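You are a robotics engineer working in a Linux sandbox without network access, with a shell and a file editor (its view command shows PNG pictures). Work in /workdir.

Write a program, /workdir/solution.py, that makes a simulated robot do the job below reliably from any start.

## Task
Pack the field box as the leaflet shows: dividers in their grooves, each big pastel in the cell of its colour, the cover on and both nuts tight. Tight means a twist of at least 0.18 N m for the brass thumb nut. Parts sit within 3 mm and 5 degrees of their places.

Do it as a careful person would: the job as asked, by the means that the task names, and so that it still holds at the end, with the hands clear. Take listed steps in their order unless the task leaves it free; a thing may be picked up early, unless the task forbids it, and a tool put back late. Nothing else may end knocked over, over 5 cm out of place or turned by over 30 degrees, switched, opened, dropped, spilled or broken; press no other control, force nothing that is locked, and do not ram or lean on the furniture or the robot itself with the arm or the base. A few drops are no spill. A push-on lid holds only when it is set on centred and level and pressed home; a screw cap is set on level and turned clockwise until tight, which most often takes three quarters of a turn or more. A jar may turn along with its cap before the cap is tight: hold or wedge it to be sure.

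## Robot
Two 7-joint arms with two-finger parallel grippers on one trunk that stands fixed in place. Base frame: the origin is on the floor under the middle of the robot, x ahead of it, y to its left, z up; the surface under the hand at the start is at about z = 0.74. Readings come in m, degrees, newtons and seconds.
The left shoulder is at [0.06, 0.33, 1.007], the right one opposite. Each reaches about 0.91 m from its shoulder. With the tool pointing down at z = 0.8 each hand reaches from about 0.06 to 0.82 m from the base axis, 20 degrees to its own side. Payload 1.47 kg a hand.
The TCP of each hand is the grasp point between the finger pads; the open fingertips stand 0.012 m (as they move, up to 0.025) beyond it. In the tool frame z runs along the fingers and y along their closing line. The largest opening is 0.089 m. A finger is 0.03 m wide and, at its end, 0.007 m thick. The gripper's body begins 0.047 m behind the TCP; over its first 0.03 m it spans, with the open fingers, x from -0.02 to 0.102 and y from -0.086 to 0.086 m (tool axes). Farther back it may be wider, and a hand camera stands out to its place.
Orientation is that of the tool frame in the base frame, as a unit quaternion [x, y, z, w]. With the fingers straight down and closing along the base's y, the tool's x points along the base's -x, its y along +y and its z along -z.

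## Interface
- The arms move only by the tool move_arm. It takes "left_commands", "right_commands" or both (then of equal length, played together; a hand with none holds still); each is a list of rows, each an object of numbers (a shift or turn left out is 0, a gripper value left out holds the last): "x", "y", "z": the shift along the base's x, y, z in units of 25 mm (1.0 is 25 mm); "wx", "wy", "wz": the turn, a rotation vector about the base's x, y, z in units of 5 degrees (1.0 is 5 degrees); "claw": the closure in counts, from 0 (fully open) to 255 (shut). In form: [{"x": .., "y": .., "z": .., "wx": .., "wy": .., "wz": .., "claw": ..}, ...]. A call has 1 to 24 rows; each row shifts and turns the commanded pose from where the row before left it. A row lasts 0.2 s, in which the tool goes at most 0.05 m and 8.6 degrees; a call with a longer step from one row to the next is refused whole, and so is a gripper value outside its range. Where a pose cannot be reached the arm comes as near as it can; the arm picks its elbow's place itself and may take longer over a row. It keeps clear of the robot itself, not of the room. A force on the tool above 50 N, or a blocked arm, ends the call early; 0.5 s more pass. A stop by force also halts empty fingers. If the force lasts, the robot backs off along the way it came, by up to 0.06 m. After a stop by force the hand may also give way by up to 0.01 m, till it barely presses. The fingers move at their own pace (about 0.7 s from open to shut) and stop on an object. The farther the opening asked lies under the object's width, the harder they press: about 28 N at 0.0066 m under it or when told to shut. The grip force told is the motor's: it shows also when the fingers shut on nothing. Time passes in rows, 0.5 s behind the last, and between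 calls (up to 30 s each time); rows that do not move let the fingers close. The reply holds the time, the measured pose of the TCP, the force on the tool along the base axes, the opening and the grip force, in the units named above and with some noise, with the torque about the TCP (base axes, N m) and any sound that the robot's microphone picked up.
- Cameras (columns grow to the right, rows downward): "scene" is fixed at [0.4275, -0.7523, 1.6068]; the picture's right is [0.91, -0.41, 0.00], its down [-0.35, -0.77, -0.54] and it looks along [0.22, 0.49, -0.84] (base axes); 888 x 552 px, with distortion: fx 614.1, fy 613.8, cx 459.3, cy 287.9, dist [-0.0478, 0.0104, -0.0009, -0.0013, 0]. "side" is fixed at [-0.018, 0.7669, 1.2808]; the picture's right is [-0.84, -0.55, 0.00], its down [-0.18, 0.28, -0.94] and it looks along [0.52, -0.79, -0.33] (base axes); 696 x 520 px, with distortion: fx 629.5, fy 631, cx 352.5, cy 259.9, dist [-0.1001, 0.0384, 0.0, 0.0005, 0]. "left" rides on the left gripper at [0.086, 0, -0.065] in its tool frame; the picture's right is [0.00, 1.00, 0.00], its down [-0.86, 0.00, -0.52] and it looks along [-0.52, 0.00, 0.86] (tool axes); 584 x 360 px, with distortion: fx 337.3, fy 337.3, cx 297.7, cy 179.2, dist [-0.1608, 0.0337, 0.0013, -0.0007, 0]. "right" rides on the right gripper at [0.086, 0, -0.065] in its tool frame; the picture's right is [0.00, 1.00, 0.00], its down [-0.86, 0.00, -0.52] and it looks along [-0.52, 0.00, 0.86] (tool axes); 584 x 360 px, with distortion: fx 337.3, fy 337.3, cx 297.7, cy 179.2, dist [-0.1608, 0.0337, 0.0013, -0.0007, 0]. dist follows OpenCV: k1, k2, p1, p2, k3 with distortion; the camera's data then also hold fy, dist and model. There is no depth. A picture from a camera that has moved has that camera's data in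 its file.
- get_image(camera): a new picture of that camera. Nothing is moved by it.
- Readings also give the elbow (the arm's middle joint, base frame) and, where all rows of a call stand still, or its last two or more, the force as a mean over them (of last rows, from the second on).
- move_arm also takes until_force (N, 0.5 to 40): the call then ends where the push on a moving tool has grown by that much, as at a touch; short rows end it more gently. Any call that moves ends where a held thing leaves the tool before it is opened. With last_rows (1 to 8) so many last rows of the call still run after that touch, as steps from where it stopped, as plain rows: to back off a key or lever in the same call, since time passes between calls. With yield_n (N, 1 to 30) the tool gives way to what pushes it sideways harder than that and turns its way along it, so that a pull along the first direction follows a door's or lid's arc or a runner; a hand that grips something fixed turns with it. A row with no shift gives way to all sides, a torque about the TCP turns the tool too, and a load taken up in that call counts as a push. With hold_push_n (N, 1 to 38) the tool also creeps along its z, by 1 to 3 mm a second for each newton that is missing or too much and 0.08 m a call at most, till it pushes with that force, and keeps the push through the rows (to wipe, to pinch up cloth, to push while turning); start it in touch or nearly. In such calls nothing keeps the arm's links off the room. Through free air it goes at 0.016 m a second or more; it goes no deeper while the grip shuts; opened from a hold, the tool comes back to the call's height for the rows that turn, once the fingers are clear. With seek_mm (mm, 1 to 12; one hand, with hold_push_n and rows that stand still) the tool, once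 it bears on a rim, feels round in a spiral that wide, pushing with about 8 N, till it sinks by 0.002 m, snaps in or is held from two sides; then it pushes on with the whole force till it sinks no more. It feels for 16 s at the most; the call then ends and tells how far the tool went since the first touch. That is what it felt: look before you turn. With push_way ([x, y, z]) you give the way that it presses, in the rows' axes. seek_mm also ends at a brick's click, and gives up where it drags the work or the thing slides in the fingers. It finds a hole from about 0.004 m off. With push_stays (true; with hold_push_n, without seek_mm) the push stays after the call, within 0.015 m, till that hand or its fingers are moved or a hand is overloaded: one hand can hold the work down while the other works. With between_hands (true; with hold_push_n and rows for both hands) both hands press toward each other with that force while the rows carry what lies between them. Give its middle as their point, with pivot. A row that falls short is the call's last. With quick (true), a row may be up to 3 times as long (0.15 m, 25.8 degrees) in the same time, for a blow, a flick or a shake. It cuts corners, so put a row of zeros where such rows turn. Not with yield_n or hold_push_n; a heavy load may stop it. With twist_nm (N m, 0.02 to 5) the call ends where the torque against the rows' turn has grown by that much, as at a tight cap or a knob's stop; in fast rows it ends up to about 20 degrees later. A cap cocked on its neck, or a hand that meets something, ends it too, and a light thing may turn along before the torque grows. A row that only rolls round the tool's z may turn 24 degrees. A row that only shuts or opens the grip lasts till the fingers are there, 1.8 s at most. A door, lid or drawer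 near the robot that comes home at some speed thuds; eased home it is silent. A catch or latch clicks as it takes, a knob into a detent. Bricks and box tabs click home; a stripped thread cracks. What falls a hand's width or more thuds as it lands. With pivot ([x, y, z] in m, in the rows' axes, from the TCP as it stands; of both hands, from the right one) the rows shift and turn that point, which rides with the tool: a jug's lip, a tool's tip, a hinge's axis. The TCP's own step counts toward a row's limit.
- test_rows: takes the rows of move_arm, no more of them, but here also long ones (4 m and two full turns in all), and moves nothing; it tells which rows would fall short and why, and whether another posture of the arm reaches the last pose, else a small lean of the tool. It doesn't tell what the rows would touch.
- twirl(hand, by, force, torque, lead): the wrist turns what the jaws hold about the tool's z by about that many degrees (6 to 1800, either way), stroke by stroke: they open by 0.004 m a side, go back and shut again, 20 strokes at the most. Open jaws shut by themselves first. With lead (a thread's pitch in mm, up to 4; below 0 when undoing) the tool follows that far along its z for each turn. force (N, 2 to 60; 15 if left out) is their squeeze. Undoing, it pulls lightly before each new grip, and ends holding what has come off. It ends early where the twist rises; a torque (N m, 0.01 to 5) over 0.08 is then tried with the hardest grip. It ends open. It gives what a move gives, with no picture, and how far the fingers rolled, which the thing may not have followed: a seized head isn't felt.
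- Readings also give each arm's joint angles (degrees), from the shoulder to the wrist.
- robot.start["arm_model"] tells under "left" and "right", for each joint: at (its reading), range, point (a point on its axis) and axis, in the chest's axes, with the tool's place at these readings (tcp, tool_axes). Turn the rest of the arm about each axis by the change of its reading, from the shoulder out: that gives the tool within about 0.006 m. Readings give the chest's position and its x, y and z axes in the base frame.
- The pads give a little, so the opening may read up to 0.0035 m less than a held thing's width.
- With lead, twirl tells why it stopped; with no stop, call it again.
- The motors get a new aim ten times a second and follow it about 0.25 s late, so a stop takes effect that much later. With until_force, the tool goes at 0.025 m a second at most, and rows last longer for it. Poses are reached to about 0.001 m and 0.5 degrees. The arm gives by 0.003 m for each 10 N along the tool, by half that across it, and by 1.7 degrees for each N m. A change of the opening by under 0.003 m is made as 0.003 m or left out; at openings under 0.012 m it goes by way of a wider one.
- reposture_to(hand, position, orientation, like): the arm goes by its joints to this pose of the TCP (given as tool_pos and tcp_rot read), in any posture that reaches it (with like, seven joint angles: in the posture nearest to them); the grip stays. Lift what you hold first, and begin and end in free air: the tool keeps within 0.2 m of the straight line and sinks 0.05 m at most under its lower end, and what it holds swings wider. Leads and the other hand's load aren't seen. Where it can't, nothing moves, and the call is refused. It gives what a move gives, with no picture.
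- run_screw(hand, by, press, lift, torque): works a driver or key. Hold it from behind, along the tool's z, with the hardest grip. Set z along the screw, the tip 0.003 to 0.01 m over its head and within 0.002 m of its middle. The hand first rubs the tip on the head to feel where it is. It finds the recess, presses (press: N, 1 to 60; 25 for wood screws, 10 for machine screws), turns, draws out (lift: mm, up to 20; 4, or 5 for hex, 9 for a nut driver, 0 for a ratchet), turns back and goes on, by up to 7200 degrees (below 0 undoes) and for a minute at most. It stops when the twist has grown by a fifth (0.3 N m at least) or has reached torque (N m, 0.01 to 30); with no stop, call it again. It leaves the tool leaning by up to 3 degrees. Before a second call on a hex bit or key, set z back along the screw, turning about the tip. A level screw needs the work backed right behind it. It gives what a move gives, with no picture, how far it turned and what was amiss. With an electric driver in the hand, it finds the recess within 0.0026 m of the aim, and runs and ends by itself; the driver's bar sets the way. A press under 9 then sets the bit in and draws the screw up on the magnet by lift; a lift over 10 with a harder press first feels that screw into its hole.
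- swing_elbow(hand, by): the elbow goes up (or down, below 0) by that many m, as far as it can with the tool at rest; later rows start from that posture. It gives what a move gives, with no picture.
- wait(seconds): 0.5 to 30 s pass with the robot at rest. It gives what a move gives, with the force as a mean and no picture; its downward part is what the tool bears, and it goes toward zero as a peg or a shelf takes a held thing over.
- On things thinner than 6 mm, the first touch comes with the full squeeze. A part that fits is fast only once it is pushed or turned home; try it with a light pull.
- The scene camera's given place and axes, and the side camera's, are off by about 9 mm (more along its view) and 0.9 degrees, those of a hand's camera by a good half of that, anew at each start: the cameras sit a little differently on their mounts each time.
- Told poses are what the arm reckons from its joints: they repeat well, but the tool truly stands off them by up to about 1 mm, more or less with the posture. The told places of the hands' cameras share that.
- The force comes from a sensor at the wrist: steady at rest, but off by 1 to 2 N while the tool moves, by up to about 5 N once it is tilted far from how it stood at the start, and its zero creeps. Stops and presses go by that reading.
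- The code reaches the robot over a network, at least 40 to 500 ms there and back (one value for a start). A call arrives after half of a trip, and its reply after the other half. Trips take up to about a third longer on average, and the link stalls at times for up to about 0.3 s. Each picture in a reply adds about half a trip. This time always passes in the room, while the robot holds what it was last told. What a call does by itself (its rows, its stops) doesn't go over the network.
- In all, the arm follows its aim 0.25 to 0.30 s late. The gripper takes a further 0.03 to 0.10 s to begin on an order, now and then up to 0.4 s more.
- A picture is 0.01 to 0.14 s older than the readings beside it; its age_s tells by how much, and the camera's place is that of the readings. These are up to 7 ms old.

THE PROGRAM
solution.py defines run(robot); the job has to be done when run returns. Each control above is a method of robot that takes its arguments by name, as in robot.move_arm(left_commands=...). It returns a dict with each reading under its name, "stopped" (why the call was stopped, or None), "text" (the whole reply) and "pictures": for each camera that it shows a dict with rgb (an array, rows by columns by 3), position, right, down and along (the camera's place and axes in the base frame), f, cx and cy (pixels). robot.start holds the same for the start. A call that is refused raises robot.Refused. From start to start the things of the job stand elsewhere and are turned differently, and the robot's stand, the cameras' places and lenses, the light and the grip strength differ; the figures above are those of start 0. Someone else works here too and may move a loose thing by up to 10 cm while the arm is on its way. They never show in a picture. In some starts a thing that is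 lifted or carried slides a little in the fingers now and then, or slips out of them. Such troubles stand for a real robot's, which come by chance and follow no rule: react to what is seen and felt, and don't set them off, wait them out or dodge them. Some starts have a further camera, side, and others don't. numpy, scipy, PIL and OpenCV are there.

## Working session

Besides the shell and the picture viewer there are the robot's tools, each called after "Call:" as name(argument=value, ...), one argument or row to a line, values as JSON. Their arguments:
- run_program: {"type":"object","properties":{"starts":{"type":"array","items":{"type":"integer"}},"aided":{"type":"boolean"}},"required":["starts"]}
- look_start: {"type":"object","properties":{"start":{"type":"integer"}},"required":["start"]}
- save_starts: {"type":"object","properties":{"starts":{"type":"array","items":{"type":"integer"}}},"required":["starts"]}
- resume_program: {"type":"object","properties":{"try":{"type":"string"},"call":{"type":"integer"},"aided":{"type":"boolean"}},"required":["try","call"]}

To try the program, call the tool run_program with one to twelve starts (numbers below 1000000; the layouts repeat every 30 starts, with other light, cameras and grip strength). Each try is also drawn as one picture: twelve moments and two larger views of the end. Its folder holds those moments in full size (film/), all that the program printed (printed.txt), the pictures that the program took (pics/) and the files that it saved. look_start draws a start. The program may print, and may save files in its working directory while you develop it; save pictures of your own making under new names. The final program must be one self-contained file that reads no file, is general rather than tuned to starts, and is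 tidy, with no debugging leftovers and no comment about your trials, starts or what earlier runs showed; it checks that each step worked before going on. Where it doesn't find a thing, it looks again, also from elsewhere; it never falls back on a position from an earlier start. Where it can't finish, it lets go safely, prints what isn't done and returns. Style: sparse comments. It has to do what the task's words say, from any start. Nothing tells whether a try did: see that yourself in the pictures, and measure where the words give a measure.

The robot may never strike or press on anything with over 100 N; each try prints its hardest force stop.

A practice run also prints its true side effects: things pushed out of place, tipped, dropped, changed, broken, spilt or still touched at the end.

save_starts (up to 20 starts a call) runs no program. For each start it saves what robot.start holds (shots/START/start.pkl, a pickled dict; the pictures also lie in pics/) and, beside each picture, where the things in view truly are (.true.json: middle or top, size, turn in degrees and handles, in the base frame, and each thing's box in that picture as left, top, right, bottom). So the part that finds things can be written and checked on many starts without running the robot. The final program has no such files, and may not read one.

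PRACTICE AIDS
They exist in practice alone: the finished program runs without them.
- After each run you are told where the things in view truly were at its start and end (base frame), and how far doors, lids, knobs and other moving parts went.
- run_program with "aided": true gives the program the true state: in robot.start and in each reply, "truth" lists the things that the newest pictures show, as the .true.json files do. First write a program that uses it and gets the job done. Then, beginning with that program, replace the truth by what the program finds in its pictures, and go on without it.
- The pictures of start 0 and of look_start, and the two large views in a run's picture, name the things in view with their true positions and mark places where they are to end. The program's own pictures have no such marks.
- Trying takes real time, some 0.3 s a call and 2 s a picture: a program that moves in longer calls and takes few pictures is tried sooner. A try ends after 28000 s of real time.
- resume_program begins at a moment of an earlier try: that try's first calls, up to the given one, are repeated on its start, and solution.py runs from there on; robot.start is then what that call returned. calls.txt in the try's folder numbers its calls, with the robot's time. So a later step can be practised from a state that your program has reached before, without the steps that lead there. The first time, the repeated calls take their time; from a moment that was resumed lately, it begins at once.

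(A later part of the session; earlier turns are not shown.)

```bash
cd /workdir && awk '/== short divider call 64/,/== short divider call 290/' runs/027_start13/log.txt | cut -c1-150 | head -120
```

```text
== short divider call 64 t=135 real=219
  located short divider (613.3 60.1 775.8 y89.9 p-0.0 t0.0)  ERR(0.3 0.1 0.3 y-0.1 tilt0)
  chose 0.40 [613.3 84.4 786.7|4.0 -0.0 89.9] rel [24.3 0.0 10.9|0.0 -4.0 0.0] (0.004, 0.02, True, 0.0) [ -5  39  49  96 -25  50 -39]
    74 r grip 0.0 -> 3.9 F [-1.5, 0.0, 0.5] z 786.7
    79 r feel [761.8 -290.1 820.7|0.2 -3.8 0.0] e [ 0.5 -0.5 18.3] [ 0.  -0.1 -0. ] F [0.0, -0.5, 1.1] w 3.9 TOUCH 
   squared [0.0 -0.0 -0.3|0.0 -0.0 0.0]
   held [0.1 -0.0 -0.0|-0.0 -0.0 -0.1] 0.90  ERR(-0.3 -0.8 1.1 y-0.1 tilt2)
    85 steered [0.1 0.1 0.1 0.1] 822.7
    88 r feel [754.3 -155.8 798.7|0.0 -3.9 0.0] e [-0.6 -0.1  7.9] [0.  0.1 0. ] F [0.5, 0.1, 1.7] w 3.9 TOUCH 
    91 steered [ 0.2 -0.   0.2 -0. ] 800.5
    92 r feel [755.1 -156.4 797.9|0.3 -3.6 -0.0] e [-0.2  0.   2.2] [0. 0. 0.] F [0.3, -0.2, 0.4] w 3.9 TOUCH 
    95 steered [ 0.2 -0.2  0.2 -0.2] 799.8
    96 r feel [755.2 -155.5 798.1|-0.3 -3.7 0.1] e [-0.3  0.   2.4] [-0.   0.   0.1] F [0.3, -0.4, 0.7] w 3.9 TOUCH 
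    99 steered [0.3 0.2 0.3 0.2] 799.6
    100 r feel [755.3 -156.1 798.3|0.0 -3.8 -0.0] e [-0.4  0.1  2.6] [0.  0.1 0. ] F [0.2, 0.1, 1.2] w 3.9 TOUCH 
    105 steered [0.2 0.2 0.2 0.1] 800.6
    106 r feel [754.6 -155.8 798.1|-0.5 -3.7 0.1] e [-0.1 -0.3  2.4] [-0.1  0.2  0.1] F [1.0, -0.2, 0.6] w 3.9 TOUCH 
    109 steered [ 0.3 -0.   0.3  0. ] 801.2
    110 r feel [754.6 -156.1 798.2|0.0 -3.9 -0.0] e [-0.6 -0.1  2.5] [-0.1  0.1 -0. ] F [-0.2, -0.3, 1.2] w 3.9 TOUCH 
    122 steered [ 0.1 -0.3  0.1  0.3] 800.4
    123 r feel [756.3 -155.4 800.5|-0.1 -3.9 0.1] e [0.1 0.1 4.8] [ 0.  -0.  -0.1] F [-3.3, -0.6, 1.0] w 3.9 TOUCH 
    134 steered [ 0.1 -0.1  0.1 -0.1] 800.2
    135 r feel [755.6 -155.5 798.0|-0.2 -3.9 0.0] e [-0.4  0.4  2.3] [-0.3 -0.5 -0. ] F [0.0, -0.4, 1.1] w 3.9 TOUCH 
    148 steered [0.3 0.5 0.3 0.5] 800.5
    149 r feel [754.6 -157.2 797.8|0.1 -3.8 0.0] e [-0.6 -0.8  2.1] [-0.   0.1  0. ] F [1.2, -0.2, 1.3] w 3.9 TOUCH 
    153 steered [0.2 0.3 0.2 0.3] 800.3
    154 r feel [755.3 -156.6 797.8|0.1 -3.7 -0.0] e [-0.3  0.   2.1] [0.  0.2 0. ] F [0.2, 0.1, 1.6] w 3.9 TOUCH 
    167 steered [-0.6 -0.6 -0.6  0.3] 801.0
    168 r feel [754.9 -155.7 797.7|0.5 -3.7 0.3] e [0.2 0.  2. ] [-0.   0.1  0. ] F [1.4, 0.0, 1.1] w 3.9 TOUCH 
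    171 steered [-0.1  0.1 -0.1 -0.2] 801.1
    172 r feel [755.6 -155.4 801.0|-0.2 -4.0 -0.1] e [ 0.1 -0.1  5.3] [0. 0. 0.] F [0.0, 0.4, -0.3] w 3.9 TOUCH 
    178 r feel [761.1 -290.0 822.0|0.4 -4.0 0.3] e [ 0.8  0.3 19.2] [-0.  -0.1  0.1] F [-0.3, -0.2, 1.3] w 3.9 TOUCH 
   squared [-0.0 -0.0 -1.1|-0.0 0.2 -0.0]
   held [0.1 0.0 -0.0|-0.0 -0.0 -0.0] 0.87  ERR(-0.4 -0.3 2.6 y0.1 tilt4)
    194 steered [0.7 0.4 0.7 0.3] 823.5
    195 r feel [756.5 -155.5 820.4|0.3 -3.9 -0.1] e [-0.1  0.1  1.5] [0. 0. 0.] F [-0.4, -0.4, 0.3] w 3.9 TOUCH 
    199 steered [0.1 0.1 0.1 0. ] 823.4
    200 r feel [756.6 -155.9 820.8|0.2 -4.0 -0.1] e [-0.3 -0.3  1.9] [-0.1  0.  -0. ] F [-0.2, -0.1, 0.4] w 3.9 TOUCH 
    203 steered [-0.2  0.3 -0.2  0.2] 823.6
    206 r feel [755.3 -156.0 798.9|-0.1 -3.6 0.0] e [-0.4 -0.1  7. ] [ 0.   0.2 -0. ] F [0.2, -0.1, 0.5] w 3.9 TOUCH 
    211 steered [-0.   0.2 -0.  -0.2] 800.6
    212 r feel [755.3 -156.9 799.4|-0.1 -3.8 -0.2] e [ 0.  -0.4  3.5] [ 0.   0.2 -0. ] F [0.5, 0.3, 1.1] w 3.9 TOUCH 
    225 steered [ 0.7 -0.1  0.7  0.4] 801.8
    226 r feel [755.2 -155.6 800.2|0.1 -4.2 0.1] e [-0.9  0.2  4.3] [-0.1 -0.  -0. ] F [0.1, -0.1, 0.4] w 3.9 TOUCH 
    238 steered [0.  0.2 0.  0.1] 800.6
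    239 r feel [756.1 -156.6 799.7|-0.1 -4.2 -0.1] e [ 0.3 -0.1  3.8] [-0.  -0.1  0. ] F [-0.3, -0.4, 0.5] w 3.9 TOUCH 
    246 steered [-0.1 -0.3 -0.1 -0.1] 799.5
    247 r feel [754.9 -156.2 799.1|-0.2 -3.9 -0.0] e [0.  0.  3.2] [0. 0. 0.] F [0.5, -0.4, 1.1] w 3.9 TOUCH 
    253 steered [ 0.1 -0.3  0.1 -0. ] 802.0
    254 r feel [756.4 -156.4 801.8|0.2 -4.1 -0.1] e [ 0.3 -0.2  5.9] [ 0.   0.  -0.1] F [0.1, 0.3, 0.3] w 3.9 TOUCH 
    258 steered [-0.2  0.3 -0.2  0.2] 800.9
    259 r feel [755.2 -157.0 800.0|-0.0 -3.8 -0.1] e [-0.1 -0.2  4.1] [0. 0. 0.] F [0.3, 0.7, -0.1] w 3.9 TOUCH 
    265 steered [ 0.2  0.   0.2 -0. ] 800.8
    266 r feel [755.4 -155.5 799.5|0.1 -4.1 -0.1] e [0.1 0.2 3.6] [0. 0. 0.] F [0.1, -1.4, 0.2] w 3.9 TOUCH 
    272 r feel [762.7 -290.3 822.8|0.0 -3.8 0.0] e [ 0.7  0.2 18.9] [ 0.  -0.2  0. ] F [0.2, -0.1, 0.6] w 3.9 TOUCH 
   squared [0.0 0.0 -1.0|0.0 -0.2 -0.0]
   held [-0.1 -0.0 0.0|0.0 -0.0 0.0] 0.84  ERR(0.5 0.0 -0.8 y-0.2 tilt0)
    279 steered [-0.2 -0.1 -0.2 -0.1] 824.6
    283 r feel [755.4 -155.5 796.7|0.0 -3.8 0.0] e [0.2 0.  3.9] [0. 0. 0.] F [-0.3, -0.3, 1.3] w 3.9 TOUCH 
    284 r grip 14.0 -> 14.0 F [0.0, -0.5, 0.4] z 796.6
  in place short divider True [0.2 -0.2 -0.2|0.0 0.0 -0.1] 0.89  OFF(0.0 0.0 -13.5 y0) ERR(0.4 -0.6 0.3 y-0.1 tilt0)
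== short divider call 290 t=395 real=841
```

```bash
cd /workdir && for s in 11 12 13 14; do echo S$s; awk '/^== .* pastel/{n=$2; st=""} /chose/{ch=$0; sub(/.*rel /,"",ch); sub(/\(.*/,"",ch)} /   held/{h=$0; sub(/.*ERR/,"",h)} /r feel .* TOUCH/{f=$0; sub(/.*r feel /,"",f); sub(/ e .* F /," ",f); sub(/ TOUCH/,"",f)} /in place .* pastel/{ if(h!=""){o=$0; sub(/.*OFF/,"",o); sub(/ERR.*tilt/,"t",o); print n, ch, h, f, o}; h=""; f=""}' runs/027_start$s/log.txt; done; grep -n "def hand_blocks" -A12 src/c_shapes.py
```

```text
S11
green [-1.8 0.0 23.8|0.0 -18.0 0.0]  (-0.7 -0.3 -0.6 y-0.2 tilt1) [757.5 -243.8 794.8|-0.3 -0.3 -0.1] [-0.2, 0.3, 0.6] w 4.0  (2.0 2.0 0.0 y-1) t30)
teal [-1.8 0.0 23.8|0.0 -18.0 0.0]  (0.9 0.1 -1.2 y-0.2 tilt0)  (4.0 -1.0 1.0 y-2) t28)
blue [-1.8 0.0 23.8|0.0 -18.0 0.0]  (0.6 -0.5 -0.1 y1.2 tilt0) [763.5 -220.7 804.5|0.7 -27.8 0.4] [-0.4, 0.4, 0.7] w 24.8  (1.0 0.0 0.0 y0) t0)
purple [-1.8 0.0 23.8|0.0 -18.0 0.0]  (0.1 -0.4 -0.6 y0.3 tilt1)  (-1.0 1.0 0.0 y-1) t0)
orange [-1.8 0.0 23.8|0.0 -18.0 0.0]  (1.6 -0.2 -0.8 y0.3 tilt0)  (0.7 -0.4 0.6 y1) t0)
red [-1.8 0.0 23.8|0.0 -18.0 0.0]  (0.8 -0.6 -1.3 y0.1 tilt0)  (0.9 -4.6 0.6 y1) t0)
brown [-1.8 0.0 23.8|0.0 -18.0 0.0]  (0.3 -0.5 -1.2 y0.2 tilt2) [693.7 -266.1 802.0|0.2 -17.8 0.2] [0.3, 0.6, 0.6] w 22.3  (-0.3 -1.1 1.5 y1) t28)
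S12
green [-0.6 0.0 23.4|0.0 -6.0 0.0]  (-1.1 0.2 -0.6 y0.9 tilt0) [716.0 -134.0 802.7|-0.3 -6.2 0.0] [0.4, -0.3, 0.6] w 22.4  (1.0 2.0 0.0 y0) t30)
teal [-1.8 0.0 23.8|0.0 -18.0 0.0]  (0.8 -0.1 -0.8 y0.1 tilt1)  (1.0 3.0 0.0 y2) t0)
blue [-1.8 0.0 23.8|0.0 -18.0 0.0]  (-0.2 0.3 -0.1 y0.1 tilt0)  (4.0 1.0 0.0 y2) t27)
purple [-1.8 0.0 23.8|0.0 -18.0 0.0]  (0.4 -0.2 -0.6 y0.1 tilt0) [715.4 -264.9 802.2|0.2 -17.9 0.1] [1.0, -1.1, 0.1] w 22.0  (1.0 -1.0 0.0 y4) t0)
orange [-1.8 0.0 23.8|0.0 -18.0 0.0]  (-0.4 0.2 -0.3 y0.9 tilt175)  (-0.8 0.8 0.4 y-1) t175)
red [-1.2 0.0 23.7|0.0 -12.0 0.0]  (-0.1 -0.1 -1.4 y0.1 tilt25)  (1.2 4.7 0.5 y-2) t29)
brown [-1.8 0.0 23.8|0.0 -18.0 0.0]  (0.1 -0.3 -1.0 y-0.1 tilt3) [643.4 -265.8 802.5|-0.0 -17.9 -0.1] [1.0, -1.0, -0.3] w 22.4  (0.2 -0.1 0.2 y1) t0)
S13
green [-1.2 0.0 23.7|0.0 -12.0 0.0]  (-0.1 -0.1 -0.4 y1.2 tilt149) [766.7 -133.7 802.5|-0.4 -11.8 -0.2] [-0.1, -0.2, 0.8] w 22.6  (0.0 -8.0 0.0 y-3) t151)
teal [-1.8 0.0 23.8|0.0 -18.0 0.0]  (0.1 -0.4 -1.3 y-0.0 tilt4)  (4.0 -1.0 1.0 y-2) t28)
blue [-1.8 0.0 23.8|0.0 -18.0 0.0]  (-0.1 -0.2 -0.3 y-0.3 tilt179) [764.4 -222.2 801.4|-0.1 -17.9 -0.3] [0.0, -0.4, 1.2] w 22.6  (2.0 -1.0 0.0 y-2) t179)
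purple [-1.8 0.0 23.8|0.0 -18.0 0.0]  (-0.4 0.0 -0.9 y0.0 tilt0)  (-1.0 1.0 0.0 y-1) t0)
yellow [-1.8 0.0 23.8|0.0 -18.0 0.0]  (0.4 0.2 -0.6 y0.9 tilt0) [693.2 -134.3 802.5|-0.0 -18.2 -0.1] [0.1, -0.5, 0.7] w 22.2  (-1.1 3.2 0.3 y0) t0)
orange [-1.8 0.0 23.8|0.0 -18.0 0.0]  (0.1 0.4 -1.7 y0.7 tilt5)  (-1.8 -1.5 1.4 y-1) t25)
red [-1.8 0.0 23.8|0.0 -18.0 0.0]  (0.1 -0.3 -0.4 y-0.2 tilt0)  (1.3 1.2 -0.1 y2) t0)
brown [-1.8 0.0 23.8|0.0 -18.0 0.0]  (0.8 -0.5 -0.1 y-0.1 tilt0) [691.2 -266.3 802.5|0.1 -18.1 -0.1] [0.1, -0.2, 0.6] w 22.6  (-0.6 -1.7 1.3 y1) t28)
S14
green [-1.8 0.0 23.8|0.0 -18.0 0.0]  (-0.1 0.4 -0.5 y0.0 tilt1) [765.9 -133.6 802.7|-0.2 -17.9 0.1] [0.4, 0.5, 0.5] w 22.4  (0.0 -3.0 0.0 y0) t30)
teal [-1.8 0.0 23.8|0.0 -18.0 0.0]  (0.8 -0.2 0.0 y-0.0 tilt0)  (-1.0 3.0 0.0 y0) t0)
purple [-1.8 0.0 23.8|0.0 -18.0 0.0]  (0.1 0.4 -0.1 y0.3 tilt0) [765.3 -265.2 802.6|-0.1 -17.8 0.3] [0.6, 0.4, 0.1] w 22.1  (0.0 1.0 0.0 y2) t0)
yellow [0.8 0.0 23.5|0.0 8.0 0.0]  (0.5 0.3 -0.9 y-0.1 tilt2) [691.0 -132.4 802.7|0.0 -22.0 0.8] [1.0, -1.3, 0.9] w 24.3  (4.2 1.0 1.3 y1) t28)
orange [-1.8 0.0 23.8|0.0 -18.0 0.0]  (-0.7 0.5 -0.2 y0.2 tilt1)  (-0.0 -0.1 0.4 y0) t0)
red [-1.8 0.0 23.8|0.0 -18.0 0.0]  (-0.2 0.7 -0.4 y0.8 tilt28) [542.7 -197.3 786.2|-25.7 -0.4 -90.2] [0.7, 0.1, 0.1] w 22.1  (0.8 -1.8 -0.0 y-8) t0)
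brown [-1.8 0.0 23.8|0.0 -18.0 0.0]  (1.3 0.3 -0.6 y0.8 tilt0) [694.0 -264.6 802.4|-0.2 -17.9 -0.0] [0.5, 0.0, 0.2] w 22.7  (-1.1 -0.9 0.9 y1) t28)
72:def hand_blocks(width, margin=0.0):
73-    """The fingers in the tool frame."""
74-    y, z = width / 2 / MM, tip(width) / MM
75-    half = [block((-15, 15), (y, y + 7), (z - 40, z)), block((-8, 8), (y, y + 14), (z - 45, z - 9.5)),
76-            block((-18, 18), (y, y + 30), (-47, z - 41))]
77-    return [b + [[-margin], [margin]] for b in half + [np.sort(b * (1, -1, 1), 0) for b in half]]
78-
79-
80-def finger_shape():
81-    """The outline of the open fingers as the hand camera sees it."""
82-    rims = [((11, 44.8, 11.9), (-11, 44.8, 11.9), Z), ((-15.35, 44.8, 6), (-15.35, 44.8, -14.5), -X),
83-            ((15, 52, 10), (15, 52, -2), Y), ((15, 47.5, 11.2), (15, 50, 11.2), Z), ((8, 58.2, -3), (8, 58.2, -20), Y)]
84-    return Shape(rims=[np.array(rim) * (1, s, 1) for rim in rims for s in (1, -1)], spacing=1.5)
```

```bash
cd /workdir && awk '/== cover/{f=1} f' runs/027_start12/log.txt | grep -v steered | cut -c1-170 | head -80
```

```text
== cover call 596 t=1126 real=1418
  located cover (691.2 55.3 755.7 y-0.0 p-0.4 t0.4)  ERR(0.3 0.3 -0.8 y-0.0 tilt0)
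  chose 0.00 [688.6 55.3 777.5|0.0 -21.6 -0.0] rel [-2.7 0.0 21.8|0.0 -22.0 0.0] (0.08, 0.089, True, 0.0) [ 35  60   7  47 -16  59  44]
    606 r grip 0.0 -> 80.0 F [0.6, -1.8, 2.2] z 778.8
  ** forced drop of cover row 0 of 3
  !! move: it slipped out of the fingers
== cover call 611 t=1154 real=1446
   sight cover strayed 3 views to 128 r 0.17 (690.4 55.0 756.2 y0.6 p-0.0 t0.1)  ERR(0.4 0.0 -0.3 y-0.4 tilt0) cpu 20
   sight cover strayed 2 views to 130 r 0.03 (690.2 55.2 756.2 y0.6 p0.1 t0.2)  ERR(0.1 0.2 -0.3 y-0.4 tilt0) cpu 7
  located cover (690.2 55.2 756.2 y0.6 p0.1 t0.2)  ERR(0.1 0.2 -0.3 y-0.4 tilt0)
  chose 0.00 [687.4 55.2 778.0|0.2 -22.1 0.6] rel [-2.7 0.0 21.8|0.0 -22.0 0.0] (0.08, 0.089, True, 0.0) [ 34  60   9  48 -18  58  45]
    625 r feel [680.7 56.1 794.6|0.8 -22.3 0.9] e [-3.6  0.9  9.2] [ 0.4 -0.1  0.4] F [0.8, -1.5, 0.5] w 89.2 TOUCH 
    626 r feel [680.4 56.5 794.5|1.1 -22.3 0.7] e [-7.   1.3 16.5] [ 0.8 -0.1  0.2] F [1.1, -1.3, -0.3] w 88.8 TOUCH 
  !! take: the fingers met something
== cover call 627 t=1208 real=1518
   sight cover strayed 2 views to 133 r 0.03 (690.2 85.5 756.3 y0.2 p0.1 t0.2)  ERR(0.2 0.5 -0.2 y0.2 tilt0) cpu 8
   sight cover strayed 2 views to 135 r 0.03 (690.5 85.4 756.1 y0.2 p-0.1 t0.1)  ERR(0.5 0.4 -0.4 y0.2 tilt0) cpu 6
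  located cover (690.5 85.4 756.1 y0.2 p-0.1 t0.1)  ERR(0.5 0.4 -0.4 y0.2 tilt0)
  chose 0.00 [687.8 85.3 777.9|0.1 -21.9 0.2] rel [-2.7 0.0 21.8|0.0 -22.0 0.0] (0.08, 0.089, True, 0.0) [ 37  59   6  50 -17  53  48]
    641 r grip 0.0 -> 80.0 F [0.6, -1.2, -0.6] z 777.8
   held [0.3 0.2 0.3|-0.2 -0.2 -0.1] 0.77  ERR(0.5 0.0 -0.4 y-0.1 tilt0)
    656 r feel [678.0 -200.5 811.7|0.1 -22.3 0.0] e [ 0.4 -0.6  5.3] [0. 0. 0.] F [-0.4, -0.7, 1.8] w 80.0 TOUCH 
    657 r grip 88.7 -> 88.8 F [1.2, -0.8, -0.7] z 811.7
  in place cover True [0.5 -0.3 0.3|-0.1 0.0 0.1] 0.79  OFF(0.0 0.0 10.5 y0) ERR(0.2 -0.3 -0.2 y-0.0 tilt0)
== nut call 663 t=1280 real=1607
  located nut (452.6 -317.5 750.4 y-176.8 p-45.2 t45.2)  ERR(-0.4 -0.5 -0.6 y16.2 tilt46)
  chose 5.24 [442.2 -318.1 770.5|0.2 -3.2 3.2] rel [6.8 0.0 21.6|0.0 42.0 0.0] (0.025500000000000002, 0.038, False, 0.0) [ -3 -11  16 154   3  24   5]
    673 r grip 0.0 -> 24.1 F [-0.1, -0.5, 0.1] z 771.3
  ** forced drop of nut row 3 of 6
  !! move: it slipped out of the fingers
== nut call 678 t=1309 real=1633
   sight nut strayed 3 views to 145 r 0.17 (441.2 -307.6 746.7 y0.0 p-0.0 t0.0)  ERR(0.2 0.4 -0.3 y30.0 tilt0) cpu 2
   sight nut strayed 2 views to 147 r 0.03 (441.1 -307.6 747.2 y0.0 p-0.0 t0.0)  ERR(0.1 0.4 0.2 y30.0 tilt0) cpu 1
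  located nut (441.1 -307.6 747.2 y0.0 p-0.0 t0.0)  ERR(0.1 0.4 0.2 y30.0 tilt0)
  chose 0.00 [441.1 -307.6 767.9|0.0 0.0 0.0] rel [0.0 0.0 20.6|0.0 0.0 0.0] (0.025500000000000002, 0.038, True, 0.0) [ -4 -12  20 155   2  25  14]
    694 r grip 0.0 -> 24.4 F [0.0, -0.1, 0.2] z 767.8
   held [-0.8 -0.1 -0.0|0.0 -0.0 -0.0] 0.88  ERR(1.0 -0.3 -0.3 y21.2 tilt0)
   stud [0.5 0.3 -0.0|-0.0 0.0 -0.0] 0.96
    703 r feel [681.9 -299.6 825.2|0.1 0.2 -15.3] e [-0.2  0.1 12.1] [0. 0. 0.] F [0.3, -0.5, -2.0] w 24.1 TOUCH 
    704 r grip 38.0 -> 38.4 F [-0.1, -0.8, -0.1] z 825.4
  nut on  OFF(-2.5 0.7 36.0 y-36) ERR(2.1 -0.4 -29.4 y20.7 tilt0)
== nut call 706 t=1361 real=1696
  located nut (496.1 -80.8 758.1 y0.0 p-0.0 t0.0)  ERR(0.1 0.2 0.1 y26.0 tilt0)
  chose 0.00 [496.1 -80.8 778.8|-0.0 0.0 30.0] rel [0.0 0.0 20.6|0.0 0.0 0.0] (0.025500000000000002, 0.038, True, 0.0) [  0   4  36 136  -1  27  -6]
    716 r grip 0.0 -> 25.2 F [-0.1, -0.4, 0.4] z 778.7
   held [-0.2 -0.1 0.0|0.0 0.0 0.0] 0.93  ERR(-0.6 -0.1 -0.8 y-33.8 tilt1)
   stud [0.3 -0.4 -0.0|0.0 0.0 0.0] 0.96
  ** forced drop of nut row 6 of 7
    725 r feel [681.9 -100.3 832.9|0.0 0.2 -0.2] e [0.  0.  4.8] [0. 0. 0.] F [0.0, -1.0, 0.8] w 24.1 TOUCH 
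    727 r move [681.4 -100.7 834.1|0.2 0.3 -0.2] e [-0.5 -0.4 -2.8] [ 0.2  0.1 -0. ] F [-0.4, -0.8, -5.2] w 24.1  [  8  47  17  71 -14  63  27]
    729 r move [682.3 -99.9 836.5|0.2 0.1 0.3] e [0.8 0.6 3. ] [ 0.2 -0.2  0.5] F [0.1, -0.5, -0.3] w 24.1  [  8  47  17  70 -14  63  27]
    733 r feel [681.4 -100.3 833.4|0.0 0.2 -0.0] e [0.  0.2 5.3] [-0.2  0.1 -0.1] F [0.7, 0.6, 0.6] w 24.1 TOUCH 
    742 r feel [681.8 -100.3 833.3|-0.1 0.5 -0.0] e [0.  0.  5.2] [ 0.1 -0.  -0. ] F [-1.0, -0.1, -0.2] w 24.1 TOUCH 
    750 r feel [681.7 -100.3 833.1|0.0 0.3 -0.2] e [0.2 0.  5. ] [ 0.1  0.1 -0. ] F [1.2, -0.7, 1.1] w 24.1 TOUCH 
    754 r feel [681.5 -100.3 833.0|0.0 0.5 -0.2] e [-0.1 -0.1  4.9] [-0.   0.  -0.1] F [0.0, -0.2, 0.4] w 24.1 TOUCH 
    758 r feel [682.0 -99.9 833.4|0.0 0.5 -0.2] e [-0.1  0.   5.3] [0. 0. 0.] F [-0.4, -0.2, 0.5] w 24.1 TOUCH 
    772 r feel [682.8 -100.4 833.5|-0.2 0.5 0.5] e [-0.1  0.   5.4] [-0.1 -0.   0. ] F [-2.6, 1.3, 0.2] w 24.1 TOUCH 
    775 r move [683.0 -101.2 836.0|-0.2 -0.2 -0.5] e [ 0.9 -0.7  2.9] [-0.2 -0.5 -0.4] F [-0.5, 2.5, 1.0] w 24.1  [  9  47  16  71 -13  63  27]
    786 r feel [681.9 -101.0 833.2|-0.2 -0.1 0.2] e [ 0.1 -0.3  5.1] [0. 0. 0.] F [0.2, -0.1, 0.3] w 24.1 TOUCH 
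    800 r feel [681.1 -100.1 833.1|-0.1 0.2 -0.0] e [0.1 0.1 5. ] [-0.1 -0.   0. ] F [0.9, -1.5, -0.1] w 24.1 TOUCH 
    810 r feel [682.3 -99.4 833.5|-0.1 0.0 -0.3] e [-0.1  0.2  5.4] [-0.1  0.  -0.1] F [-2.1, -2.6, 1.3] w 24.1 TOUCH 
    812 r move [682.3 -99.3 834.9|-0.3 0.1 -0.3] e [-0.2  0.1 -2.6] [-0.  -0.1  0. ] F [-2.4, -3.4, -0.7] w 24.1  [  9  47  16  70 -13  63  27]
    819 r feel [682.2 -99.5 833.3|-0.1 -0.2 0.2] e [0.1 0.1 5.2] [-0.  -0.1  0.1] F [0.7, -1.0, 0.2] w 24.1 TOUCH 
    833 r feel [682.8 -100.1 833.2|0.1 0.2 -0.3] e [0.1 0.  5.1] [ 0.1 -0.1 -0.1] F [-0.4, 0.9, 0.0] w 24.1 TOUCH 
    841 r feel [683.2 -99.7 833.2|0.1 0.3 -0.3] e [0.2 0.1 5.1] [ 0.1 -0.   0.1] F [0.8, -1.1, 0.6] w 24.1 TOUCH 
    851 r feel [683.5 -99.7 833.2|0.2 0.3 0.3] e [0.  0.2 5.1] [0. 0. 0.] F [-2.9, -0.4, 0.3] w 24.1 TOUCH 
    861 r feel [682.7 -100.0 833.4|-0.0 0.1 0.2] e [-0.1 -0.1  5.3] [ 0.1  0.2 -0. ] F [2.9, -0.4, 0.2] w 24.1 TOUCH 
    870 r feel [683.1 -99.6 833.5|0.2 0.2 -0.1] e [0.  0.  5.4] [-0.  -0.1 -0. ] F [-3.2, -0.3, 0.1] w 24.1 TOUCH 
    879 r feel [682.9 -99.8 833.6|-0.1 0.2 -0.2] e [-0.2  0.   5.5] [-0.  -0.3  0. ] F [2.6, 0.1, 0.0] w 24.1 TOUCH 
    893 r feel [683.1 -99.4 833.4|0.0 0.1 -0.1] e [0.  0.1 5.3] [-0.1 -0.1 -0.1] F [-3.2, -0.5, -0.4] w 24.1 TOUCH 
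    907 r feel [682.6 -100.5 833.3|0.5 0.2 -0.1] e [-0.3 -0.3  5.2] [-0.  -0.2 -0. ] F [0.6, 0.5, 0.1] w 24.1 TOUCH 
    912 r feel [682.9 -99.6 833.3|-0.1 0.3 -0.1] e [-0.1 -0.1  5.2] [0. 0. 0.] F [-1.0, -0.7, -0.9] w 24.1 TOUCH 
    916 r feel [682.9 -99.5 833.2|-0.1 0.3 -0.1] e [0.1 0.2 5.1] [0. 0. 0.] F [-0.2, 0.0, 0.2] w 24.1 TOUCH 
    930 r feel [681.3 -101.0 833.4|-0.0 0.5 0.1] e [0.  0.  5.3] [0. 0. 0.] F [0.2, 1.0, 0.2] w 24.1 TOUCH 
    935 r feel [681.3 -100.7 833.2|-0.1 -0.1 -0.3] e [-0.1  0.   5.1] [-0.  -0.1  0. ] F [-0.2, -0.1, 0.5] w 24.1 TOUCH 
    946 r feel [681.6 -98.7 833.2|-0.1 -0.0 0.1] e [0.  0.  5.1] [0. 0. 0.] F [0.1, -1.7, 0.1] w 24.1 TOUCH 
  !! put_nut: it does not go on its stud
    952 r feel [583.2 -35.3 787.1|0.3 -0.0 -90.2] e [ 0.1  0.  12. ] [ 0.   0.  -0.2] F [-0.2, -0.4, -0.1] w 24.1 TOUCH 
    953 r grip 38.0 -> 38.4 F [-0.5, -0.2, -0.3] z 787.0
== nut call 955 t=1706 real=2765
```

```bash
cd /workdir && awk '/== nut call 949/{f=1} f' runs/027_start13/log.txt | grep -v steered | cut -c1-150 | head -40; echo; awk '/== cover/{f=1} f' runs/027_start14/log.txt | grep -v steered | cut -c1-170 | head -50
```

```text
== nut call 949 t=1292 real=2186
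  located nut (460.1 -189.2 747.1 y0.0 p-0.0 t0.0)  ERR(0.1 -0.2 0.1 y36.0 tilt0)
  chose 0.00 [460.1 -189.2 767.8|-0.0 0.0 15.0] rel [0.0 0.0 20.6|0.0 0.0 0.0] (0.025500000000000002, 0.038, True, 0.0) [ -5   0  35 141 -12  28  40]
    959 r grip 0.0 -> 25.7 F [-0.3, -0.9, 0.5] z 767.5
   held [0.3 -0.1 -0.0|0.0 -0.0 -0.0] 0.94  ERR(0.3 -0.5 -0.2 y-34.1 tilt1)
   stud [0.1 0.5 -0.0|-0.0 0.0 -0.0] 0.94
  ** forced drop of nut row 7 of 8
    967 r feel [730.4 -99.6 833.1|-0.1 -0.2 -0.1] e [0.  0.  5.3] [0. 0. 0.] F [0.0, -0.4, 0.7] w 25.0 TOUCH 
    980 r feel [729.9 -100.0 833.0|0.1 0.0 0.1] e [0.  0.  5.2] [0.1 0.1 0. ] F [-0.6, 2.7, 0.6] w 24.2 TOUCH 
    994 r feel [730.6 -100.3 833.1|-0.1 -0.2 -0.3] e [0.  0.  5.3] [-0.  -0.1 -0.1] F [-0.4, -1.0, 0.7] w 24.2 TOUCH 
    1008 r feel [731.0 -99.4 833.3|-0.1 0.3 -0.2] e [0.  0.  5.5] [0. 0. 0.] F [0.2, -1.6, 0.4] w 24.2 TOUCH 
    1012 r feel [731.0 -99.3 833.4|-0.3 -0.2 -0.2] e [ 0.3 -0.1  5.6] [-0.1  0.1 -0. ] F [0.2, 0.0, 1.1] w 24.2 TOUCH 
    1026 r feel [730.7 -99.9 833.2|0.1 -0.2 -0.0] e [0.  0.  5.4] [0.1 0.  0. ] F [-0.7, 0.5, 0.6] w 24.2 TOUCH 
    1032 r feel [730.0 -99.6 833.1|0.1 -0.0 -0.5] e [0.1 0.  5.3] [-0.1  0.1  0. ] F [0.4, 0.5, 1.2] w 24.2 TOUCH 
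    1036 r feel [730.0 -99.5 833.0|-0.3 0.3 0.0] e [-0.2 -0.1  5.2] [0. 0. 0.] F [-0.3, -0.3, 0.8] w 24.2 TOUCH 
    1047 r feel [731.6 -99.2 833.2|-0.3 0.3 -0.0] e [0.1 0.  5.4] [-0.1  0.2  0.1] F [-4.7, -2.3, 1.6] w 24.2 TOUCH 
    1049 r move [731.6 -99.0 834.3|-0.2 0.2 0.0] e [ 0.1  0.2 -2.9] [ 0.1  0.2 -0. ] F [-6.1, -2.8, -0.9] w 24.2  [ 12  63  18  41 -16  76  24]
    1051 r feel [731.6 -99.1 832.9|0.0 -0.1 0.0] e [0.3 0.  5.1] [-0.1  0.2 -0. ] F [-4.6, -2.2, 1.7] w 24.2 TOUCH 
    1054 r move [731.6 -99.1 835.3|0.3 -0.3 -0.5] e [0.9 0.4 2.5] [ 0.3 -0.3 -0.3] F [-3.8, -2.3, 1.4] w 24.2  [ 11  62  18  44 -16  74  25]
    1063 r feel [730.3 -99.7 832.8|0.1 -0.5 -0.1] e [-0.7 -0.2  5. ] [-0.  -0.5 -0. ] F [3.9, 0.6, 0.5] w 24.2 TOUCH 
    1070 r feel [731.4 -99.5 832.9|0.2 0.2 -0.1] e [ 0.2 -0.1  5.1] [0.  0.1 0. ] F [-3.3, -0.6, 0.9] w 24.2 TOUCH 
    1078 r feel [730.8 -99.4 833.0|-0.2 0.0 -0.1] e [0.1 0.  5.2] [-0.1  0.2 -0. ] F [0.5, -0.5, 1.6] w 24.2 TOUCH 
    1092 r feel [729.7 -100.3 832.8|0.3 -0.1 -0.1] e [0.1 0.  5. ] [ 0.1 -0.   0. ] F [0.1, 0.6, 0.9] w 24.2 TOUCH 
    1106 r feel [729.6 -99.3 832.8|-0.2 -0.2 0.0] e [0.  0.2 5. ] [-0.2 -0.2  0. ] F [1.2, -3.2, 0.7] w 24.2 TOUCH 
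    1120 r feel [729.6 -99.1 832.9|0.0 0.0 0.0] e [-0.1 -0.1  5.1] [ 0.  -0.1  0. ] F [-1.9, -1.5, 1.4] w 24.2 TOUCH 
    1129 r feel [729.6 -99.8 832.8|-0.0 -0.1 -0.5] e [ 0.1 -0.2  5. ] [ 0.1 -0.   0.1] F [0.4, 0.2, 1.3] w 24.2 TOUCH 
    1138 r feel [729.7 -99.2 833.0|0.2 -0.3 -0.5] e [0.1 0.1 5.2] [ 0.1 -0.1  0. ] F [-0.7, -0.9, 0.9] w 24.2 TOUCH 
    1152 r feel [731.3 -100.3 832.9|-0.1 -0.1 -0.0] e [0.  0.  5.1] [0. 0. 0.] F [-0.9, 0.7, 0.2] w 24.2 TOUCH 
    1166 r feel [729.4 -100.4 832.6|0.2 -0.2 0.0] e [0.  0.  4.8] [0. 0. 0.] F [0.2, -0.1, 0.6] w 24.2 TOUCH 
    1174 r feel [731.1 -99.3 832.6|-0.1 0.0 -0.5] e [0.  0.  4.8] [-0.1  0.  -0.1] F [-3.1, -2.7, 1.3] w 24.2 TOUCH 
    1183 r feel [730.7 -99.8 832.8|0.3 -0.2 -0.5] e [ 0.2 -0.1  5. ] [-0.1  0.1  0. ] F [-0.4, -0.5, 1.0] w 24.2 TOUCH 
    1197 r feel [730.0 -101.8 833.0|-0.1 0.0 -0.2] e [0.  0.  5.2] [0. 0. 0.] F [-0.5, 0.2, 0.9] w 24.2 TOUCH 
  !! put_nut: it does not go on its stud
    1203 r feel [633.0 -34.6 786.8|0.0 0.2 -90.3] e [-0.3 -0.2 12. ] [ 0.1  0.2 -0.3] F [-0.4, -0.6, 0.8] w 24.2 TOUCH 
    1204 r grip 38.0 -> 38.2 F [-0.4, -0.6, 0.6] z 786.8
== nut call 1206 t=1550 real=3075
Traceback (most recent call last):
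  File "solution.py", line 1739, in run
    try: _run(Proxy(robot))
         ~~~~^^^^^^^^^^^^^^

== cover call 673 t=1064 real=1474
  located cover (741.3 54.7 756.1 y-0.0 p-0.4 t0.4)  ERR(0.4 -0.3 -0.4 y-0.0 tilt0)
  chose 0.00 [738.8 54.6 777.9|0.1 -21.6 -0.0] rel [-2.7 0.0 21.8|0.0 -22.0 0.0] (0.08, 0.089, True, 0.0) [39 61 -7 49 -2 48 39]
    683 r grip 0.0 -> 80.0 F [-0.2, -0.5, 0.4] z 778.9
  ** forced drop of cover row 1 of 2
  !! move: it slipped out of the fingers
      689 STOP stopped in row 2 (right hand): the held thing left the tool; the commanded pose is now the measured one
== cover call 691 t=1091 real=1520
   sight cover strayed 3 views to 132 r 0.17 (732.1 -199.6 790.7 y0.1 p-0.2 t0.2)  OFF(1.0 -1.0 10.5 y0) ERR(0.1 0.5 0.2 y0.1 tilt0) cpu 23
   sight cover strayed 2 views to 134 r 0.03 (732.3 -199.9 790.1 y0.1 p-0.6 t0.6)  OFF(1.0 -1.0 10.5 y0) ERR(0.5 0.1 -0.4 y0.1 tilt0) cpu 10
  located cover (732.3 -199.9 790.1 y0.1 p-0.6 t0.6)  OFF(1.0 -1.0 10.5 y0) ERR(0.5 0.1 -0.4 y0.1 tilt0)
  chose 0.00 [729.8 -199.9 811.9|0.0 -21.4 0.1] rel [-2.7 0.0 21.8|0.0 -22.0 0.0] (0.08, 0.089, True, 0.0) [21 39 -4 77  0 51 18]
    706 r grip 0.0 -> 80.0 F [0.4, 0.6, 0.0] z 811.9
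   held [0.0 -0.1 0.1|-0.2 0.0 0.1] 0.80  ERR(0.9 0.1 0.5 y0.1 tilt1)
    719 r feel [727.7 -199.1 812.3|0.1 -22.1 -0.1] e [-0.3  0.   5.6] [ 0.1  0.1 -0.1] F [1.0, 0.1, -1.8] w 80.0 TOUCH 
    720 r grip 88.7 -> 89.0 F [0.6, 0.0, -0.6] z 813.1
  in place cover True [-0.5 -0.2 0.0|-0.1 0.7 0.0] 0.75  OFF(-1.0 0.0 10.5 y0) ERR(0.5 -0.1 -0.4 y0.0 tilt0)
== nut call 726 t=1170 real=1629
  located nut (603.6 -358.1 758.6 y0.0 p-0.0 t0.0)  ERR(0.6 -0.1 0.6 y9.0 tilt0)
  chose 0.00 [603.6 -358.1 779.2|-0.0 0.0 0.0] rel [0.0 0.0 20.6|0.0 0.0 0.0] (0.025500000000000002, 0.038, True, 0.0) [  8  14  -3 123   0  31   5]
    736 r grip 0.0 -> 25.6 F [0.2, 0.2, -0.4] z 778.9
  ** forced drop of nut row 3 of 6
  !! move: it slipped out of the fingers
== nut call 741 t=1192 real=1653
   sight nut strayed 3 views to 144 r 0.17 (695.9 -329.4 754.9 y0.0 p-0.0 t0.0)  ERR(-0.1 0.6 -3.1 y-17.0 tilt180) cpu 3
   sight nut strayed 2 views to 146 r 0.03 (695.8 -329.7 754.6 y0.0 p-0.0 t0.0)  ERR(-0.2 0.3 -3.4 y-17.0 tilt180) cpu 1
  located nut (695.8 -329.7 754.6 y0.0 p-0.0 t0.0)  ERR(-0.2 0.3 -3.4 y-17.0 tilt180)
  !! choose: the fingers have no room round it
== nut call 752 t=1210 real=1672
   sight nut strayed 2 views to 148 r 0.03 (696.2 -329.6 755.2 y0.0 p-0.0 t0.0)  ERR(0.2 0.4 -2.8 y-17.0 tilt180) cpu 1
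  located nut (696.2 -329.6 755.2 y0.0 p-0.0 t0.0)  ERR(0.2 0.4 -2.8 y-17.0 tilt180)
  !! choose: the fingers have no room round it
== nut call 757 t=1217 real=1679
   sight nut strayed 2 views to 150 r 0.03 (695.8 -329.7 754.7 y0.0 p-0.0 t0.0)  ERR(-0.2 0.3 -3.3 y-17.0 tilt180) cpu 1
  located nut (695.8 -329.7 754.7 y0.0 p-0.0 t0.0)  ERR(-0.2 0.3 -3.3 y-17.0 tilt180)
  !! choose: the fingers have no room round it
== nut call 762 t=1223 real=1686
   sight nut strayed 2 views to 152 r 0.03 (695.9 -329.4 755.2 y0.0 p-0.0 t0.0)  ERR(-0.1 0.6 -2.8 y-17.0 tilt180) cpu 1
  located nut (695.9 -329.4 755.2 y0.0 p-0.0 t0.0)  ERR(-0.1 0.6 -2.8 y-17.0 tilt180)
  !! choose: the fingers have no room round it
== nut call 767 t=1230 real=1693
   sight nut strayed 2 views to 154 r 0.03 (696.1 -329.7 754.8 y0.0 p-0.0 t0.0)  ERR(0.1 0.3 -3.2 y-17.0 tilt180) cpu 1
  located nut (696.1 -329.7 754.8 y0.0 p-0.0 t0.0)  ERR(0.1 0.3 -3.2 y-17.0 tilt180)
  !! choose: the fingers have no room round it
== nut call 772 t=1237 real=1701
  located nut (504.1 -279.9 750.7 y179.7 p-50.8 t50.8)  ERR(0.1 0.1 -1.3 y32.7 tilt51)
  chose 5.24 [491.7 -279.8 769.6|-0.1 -8.8 -0.3] rel [6.8 0.0 21.6|0.0 42.0 0.0] (0.025500000000000002, 0.038, False, 0.0) [ 11   0   4 141  -7  26  22]
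    782 r grip 0.0 -> 24.0 F [0.5, 0.0, -0.2] z 770.0
  ** forced drop of nut row 1 of 4
  !! move: it slipped out of the fingers
```

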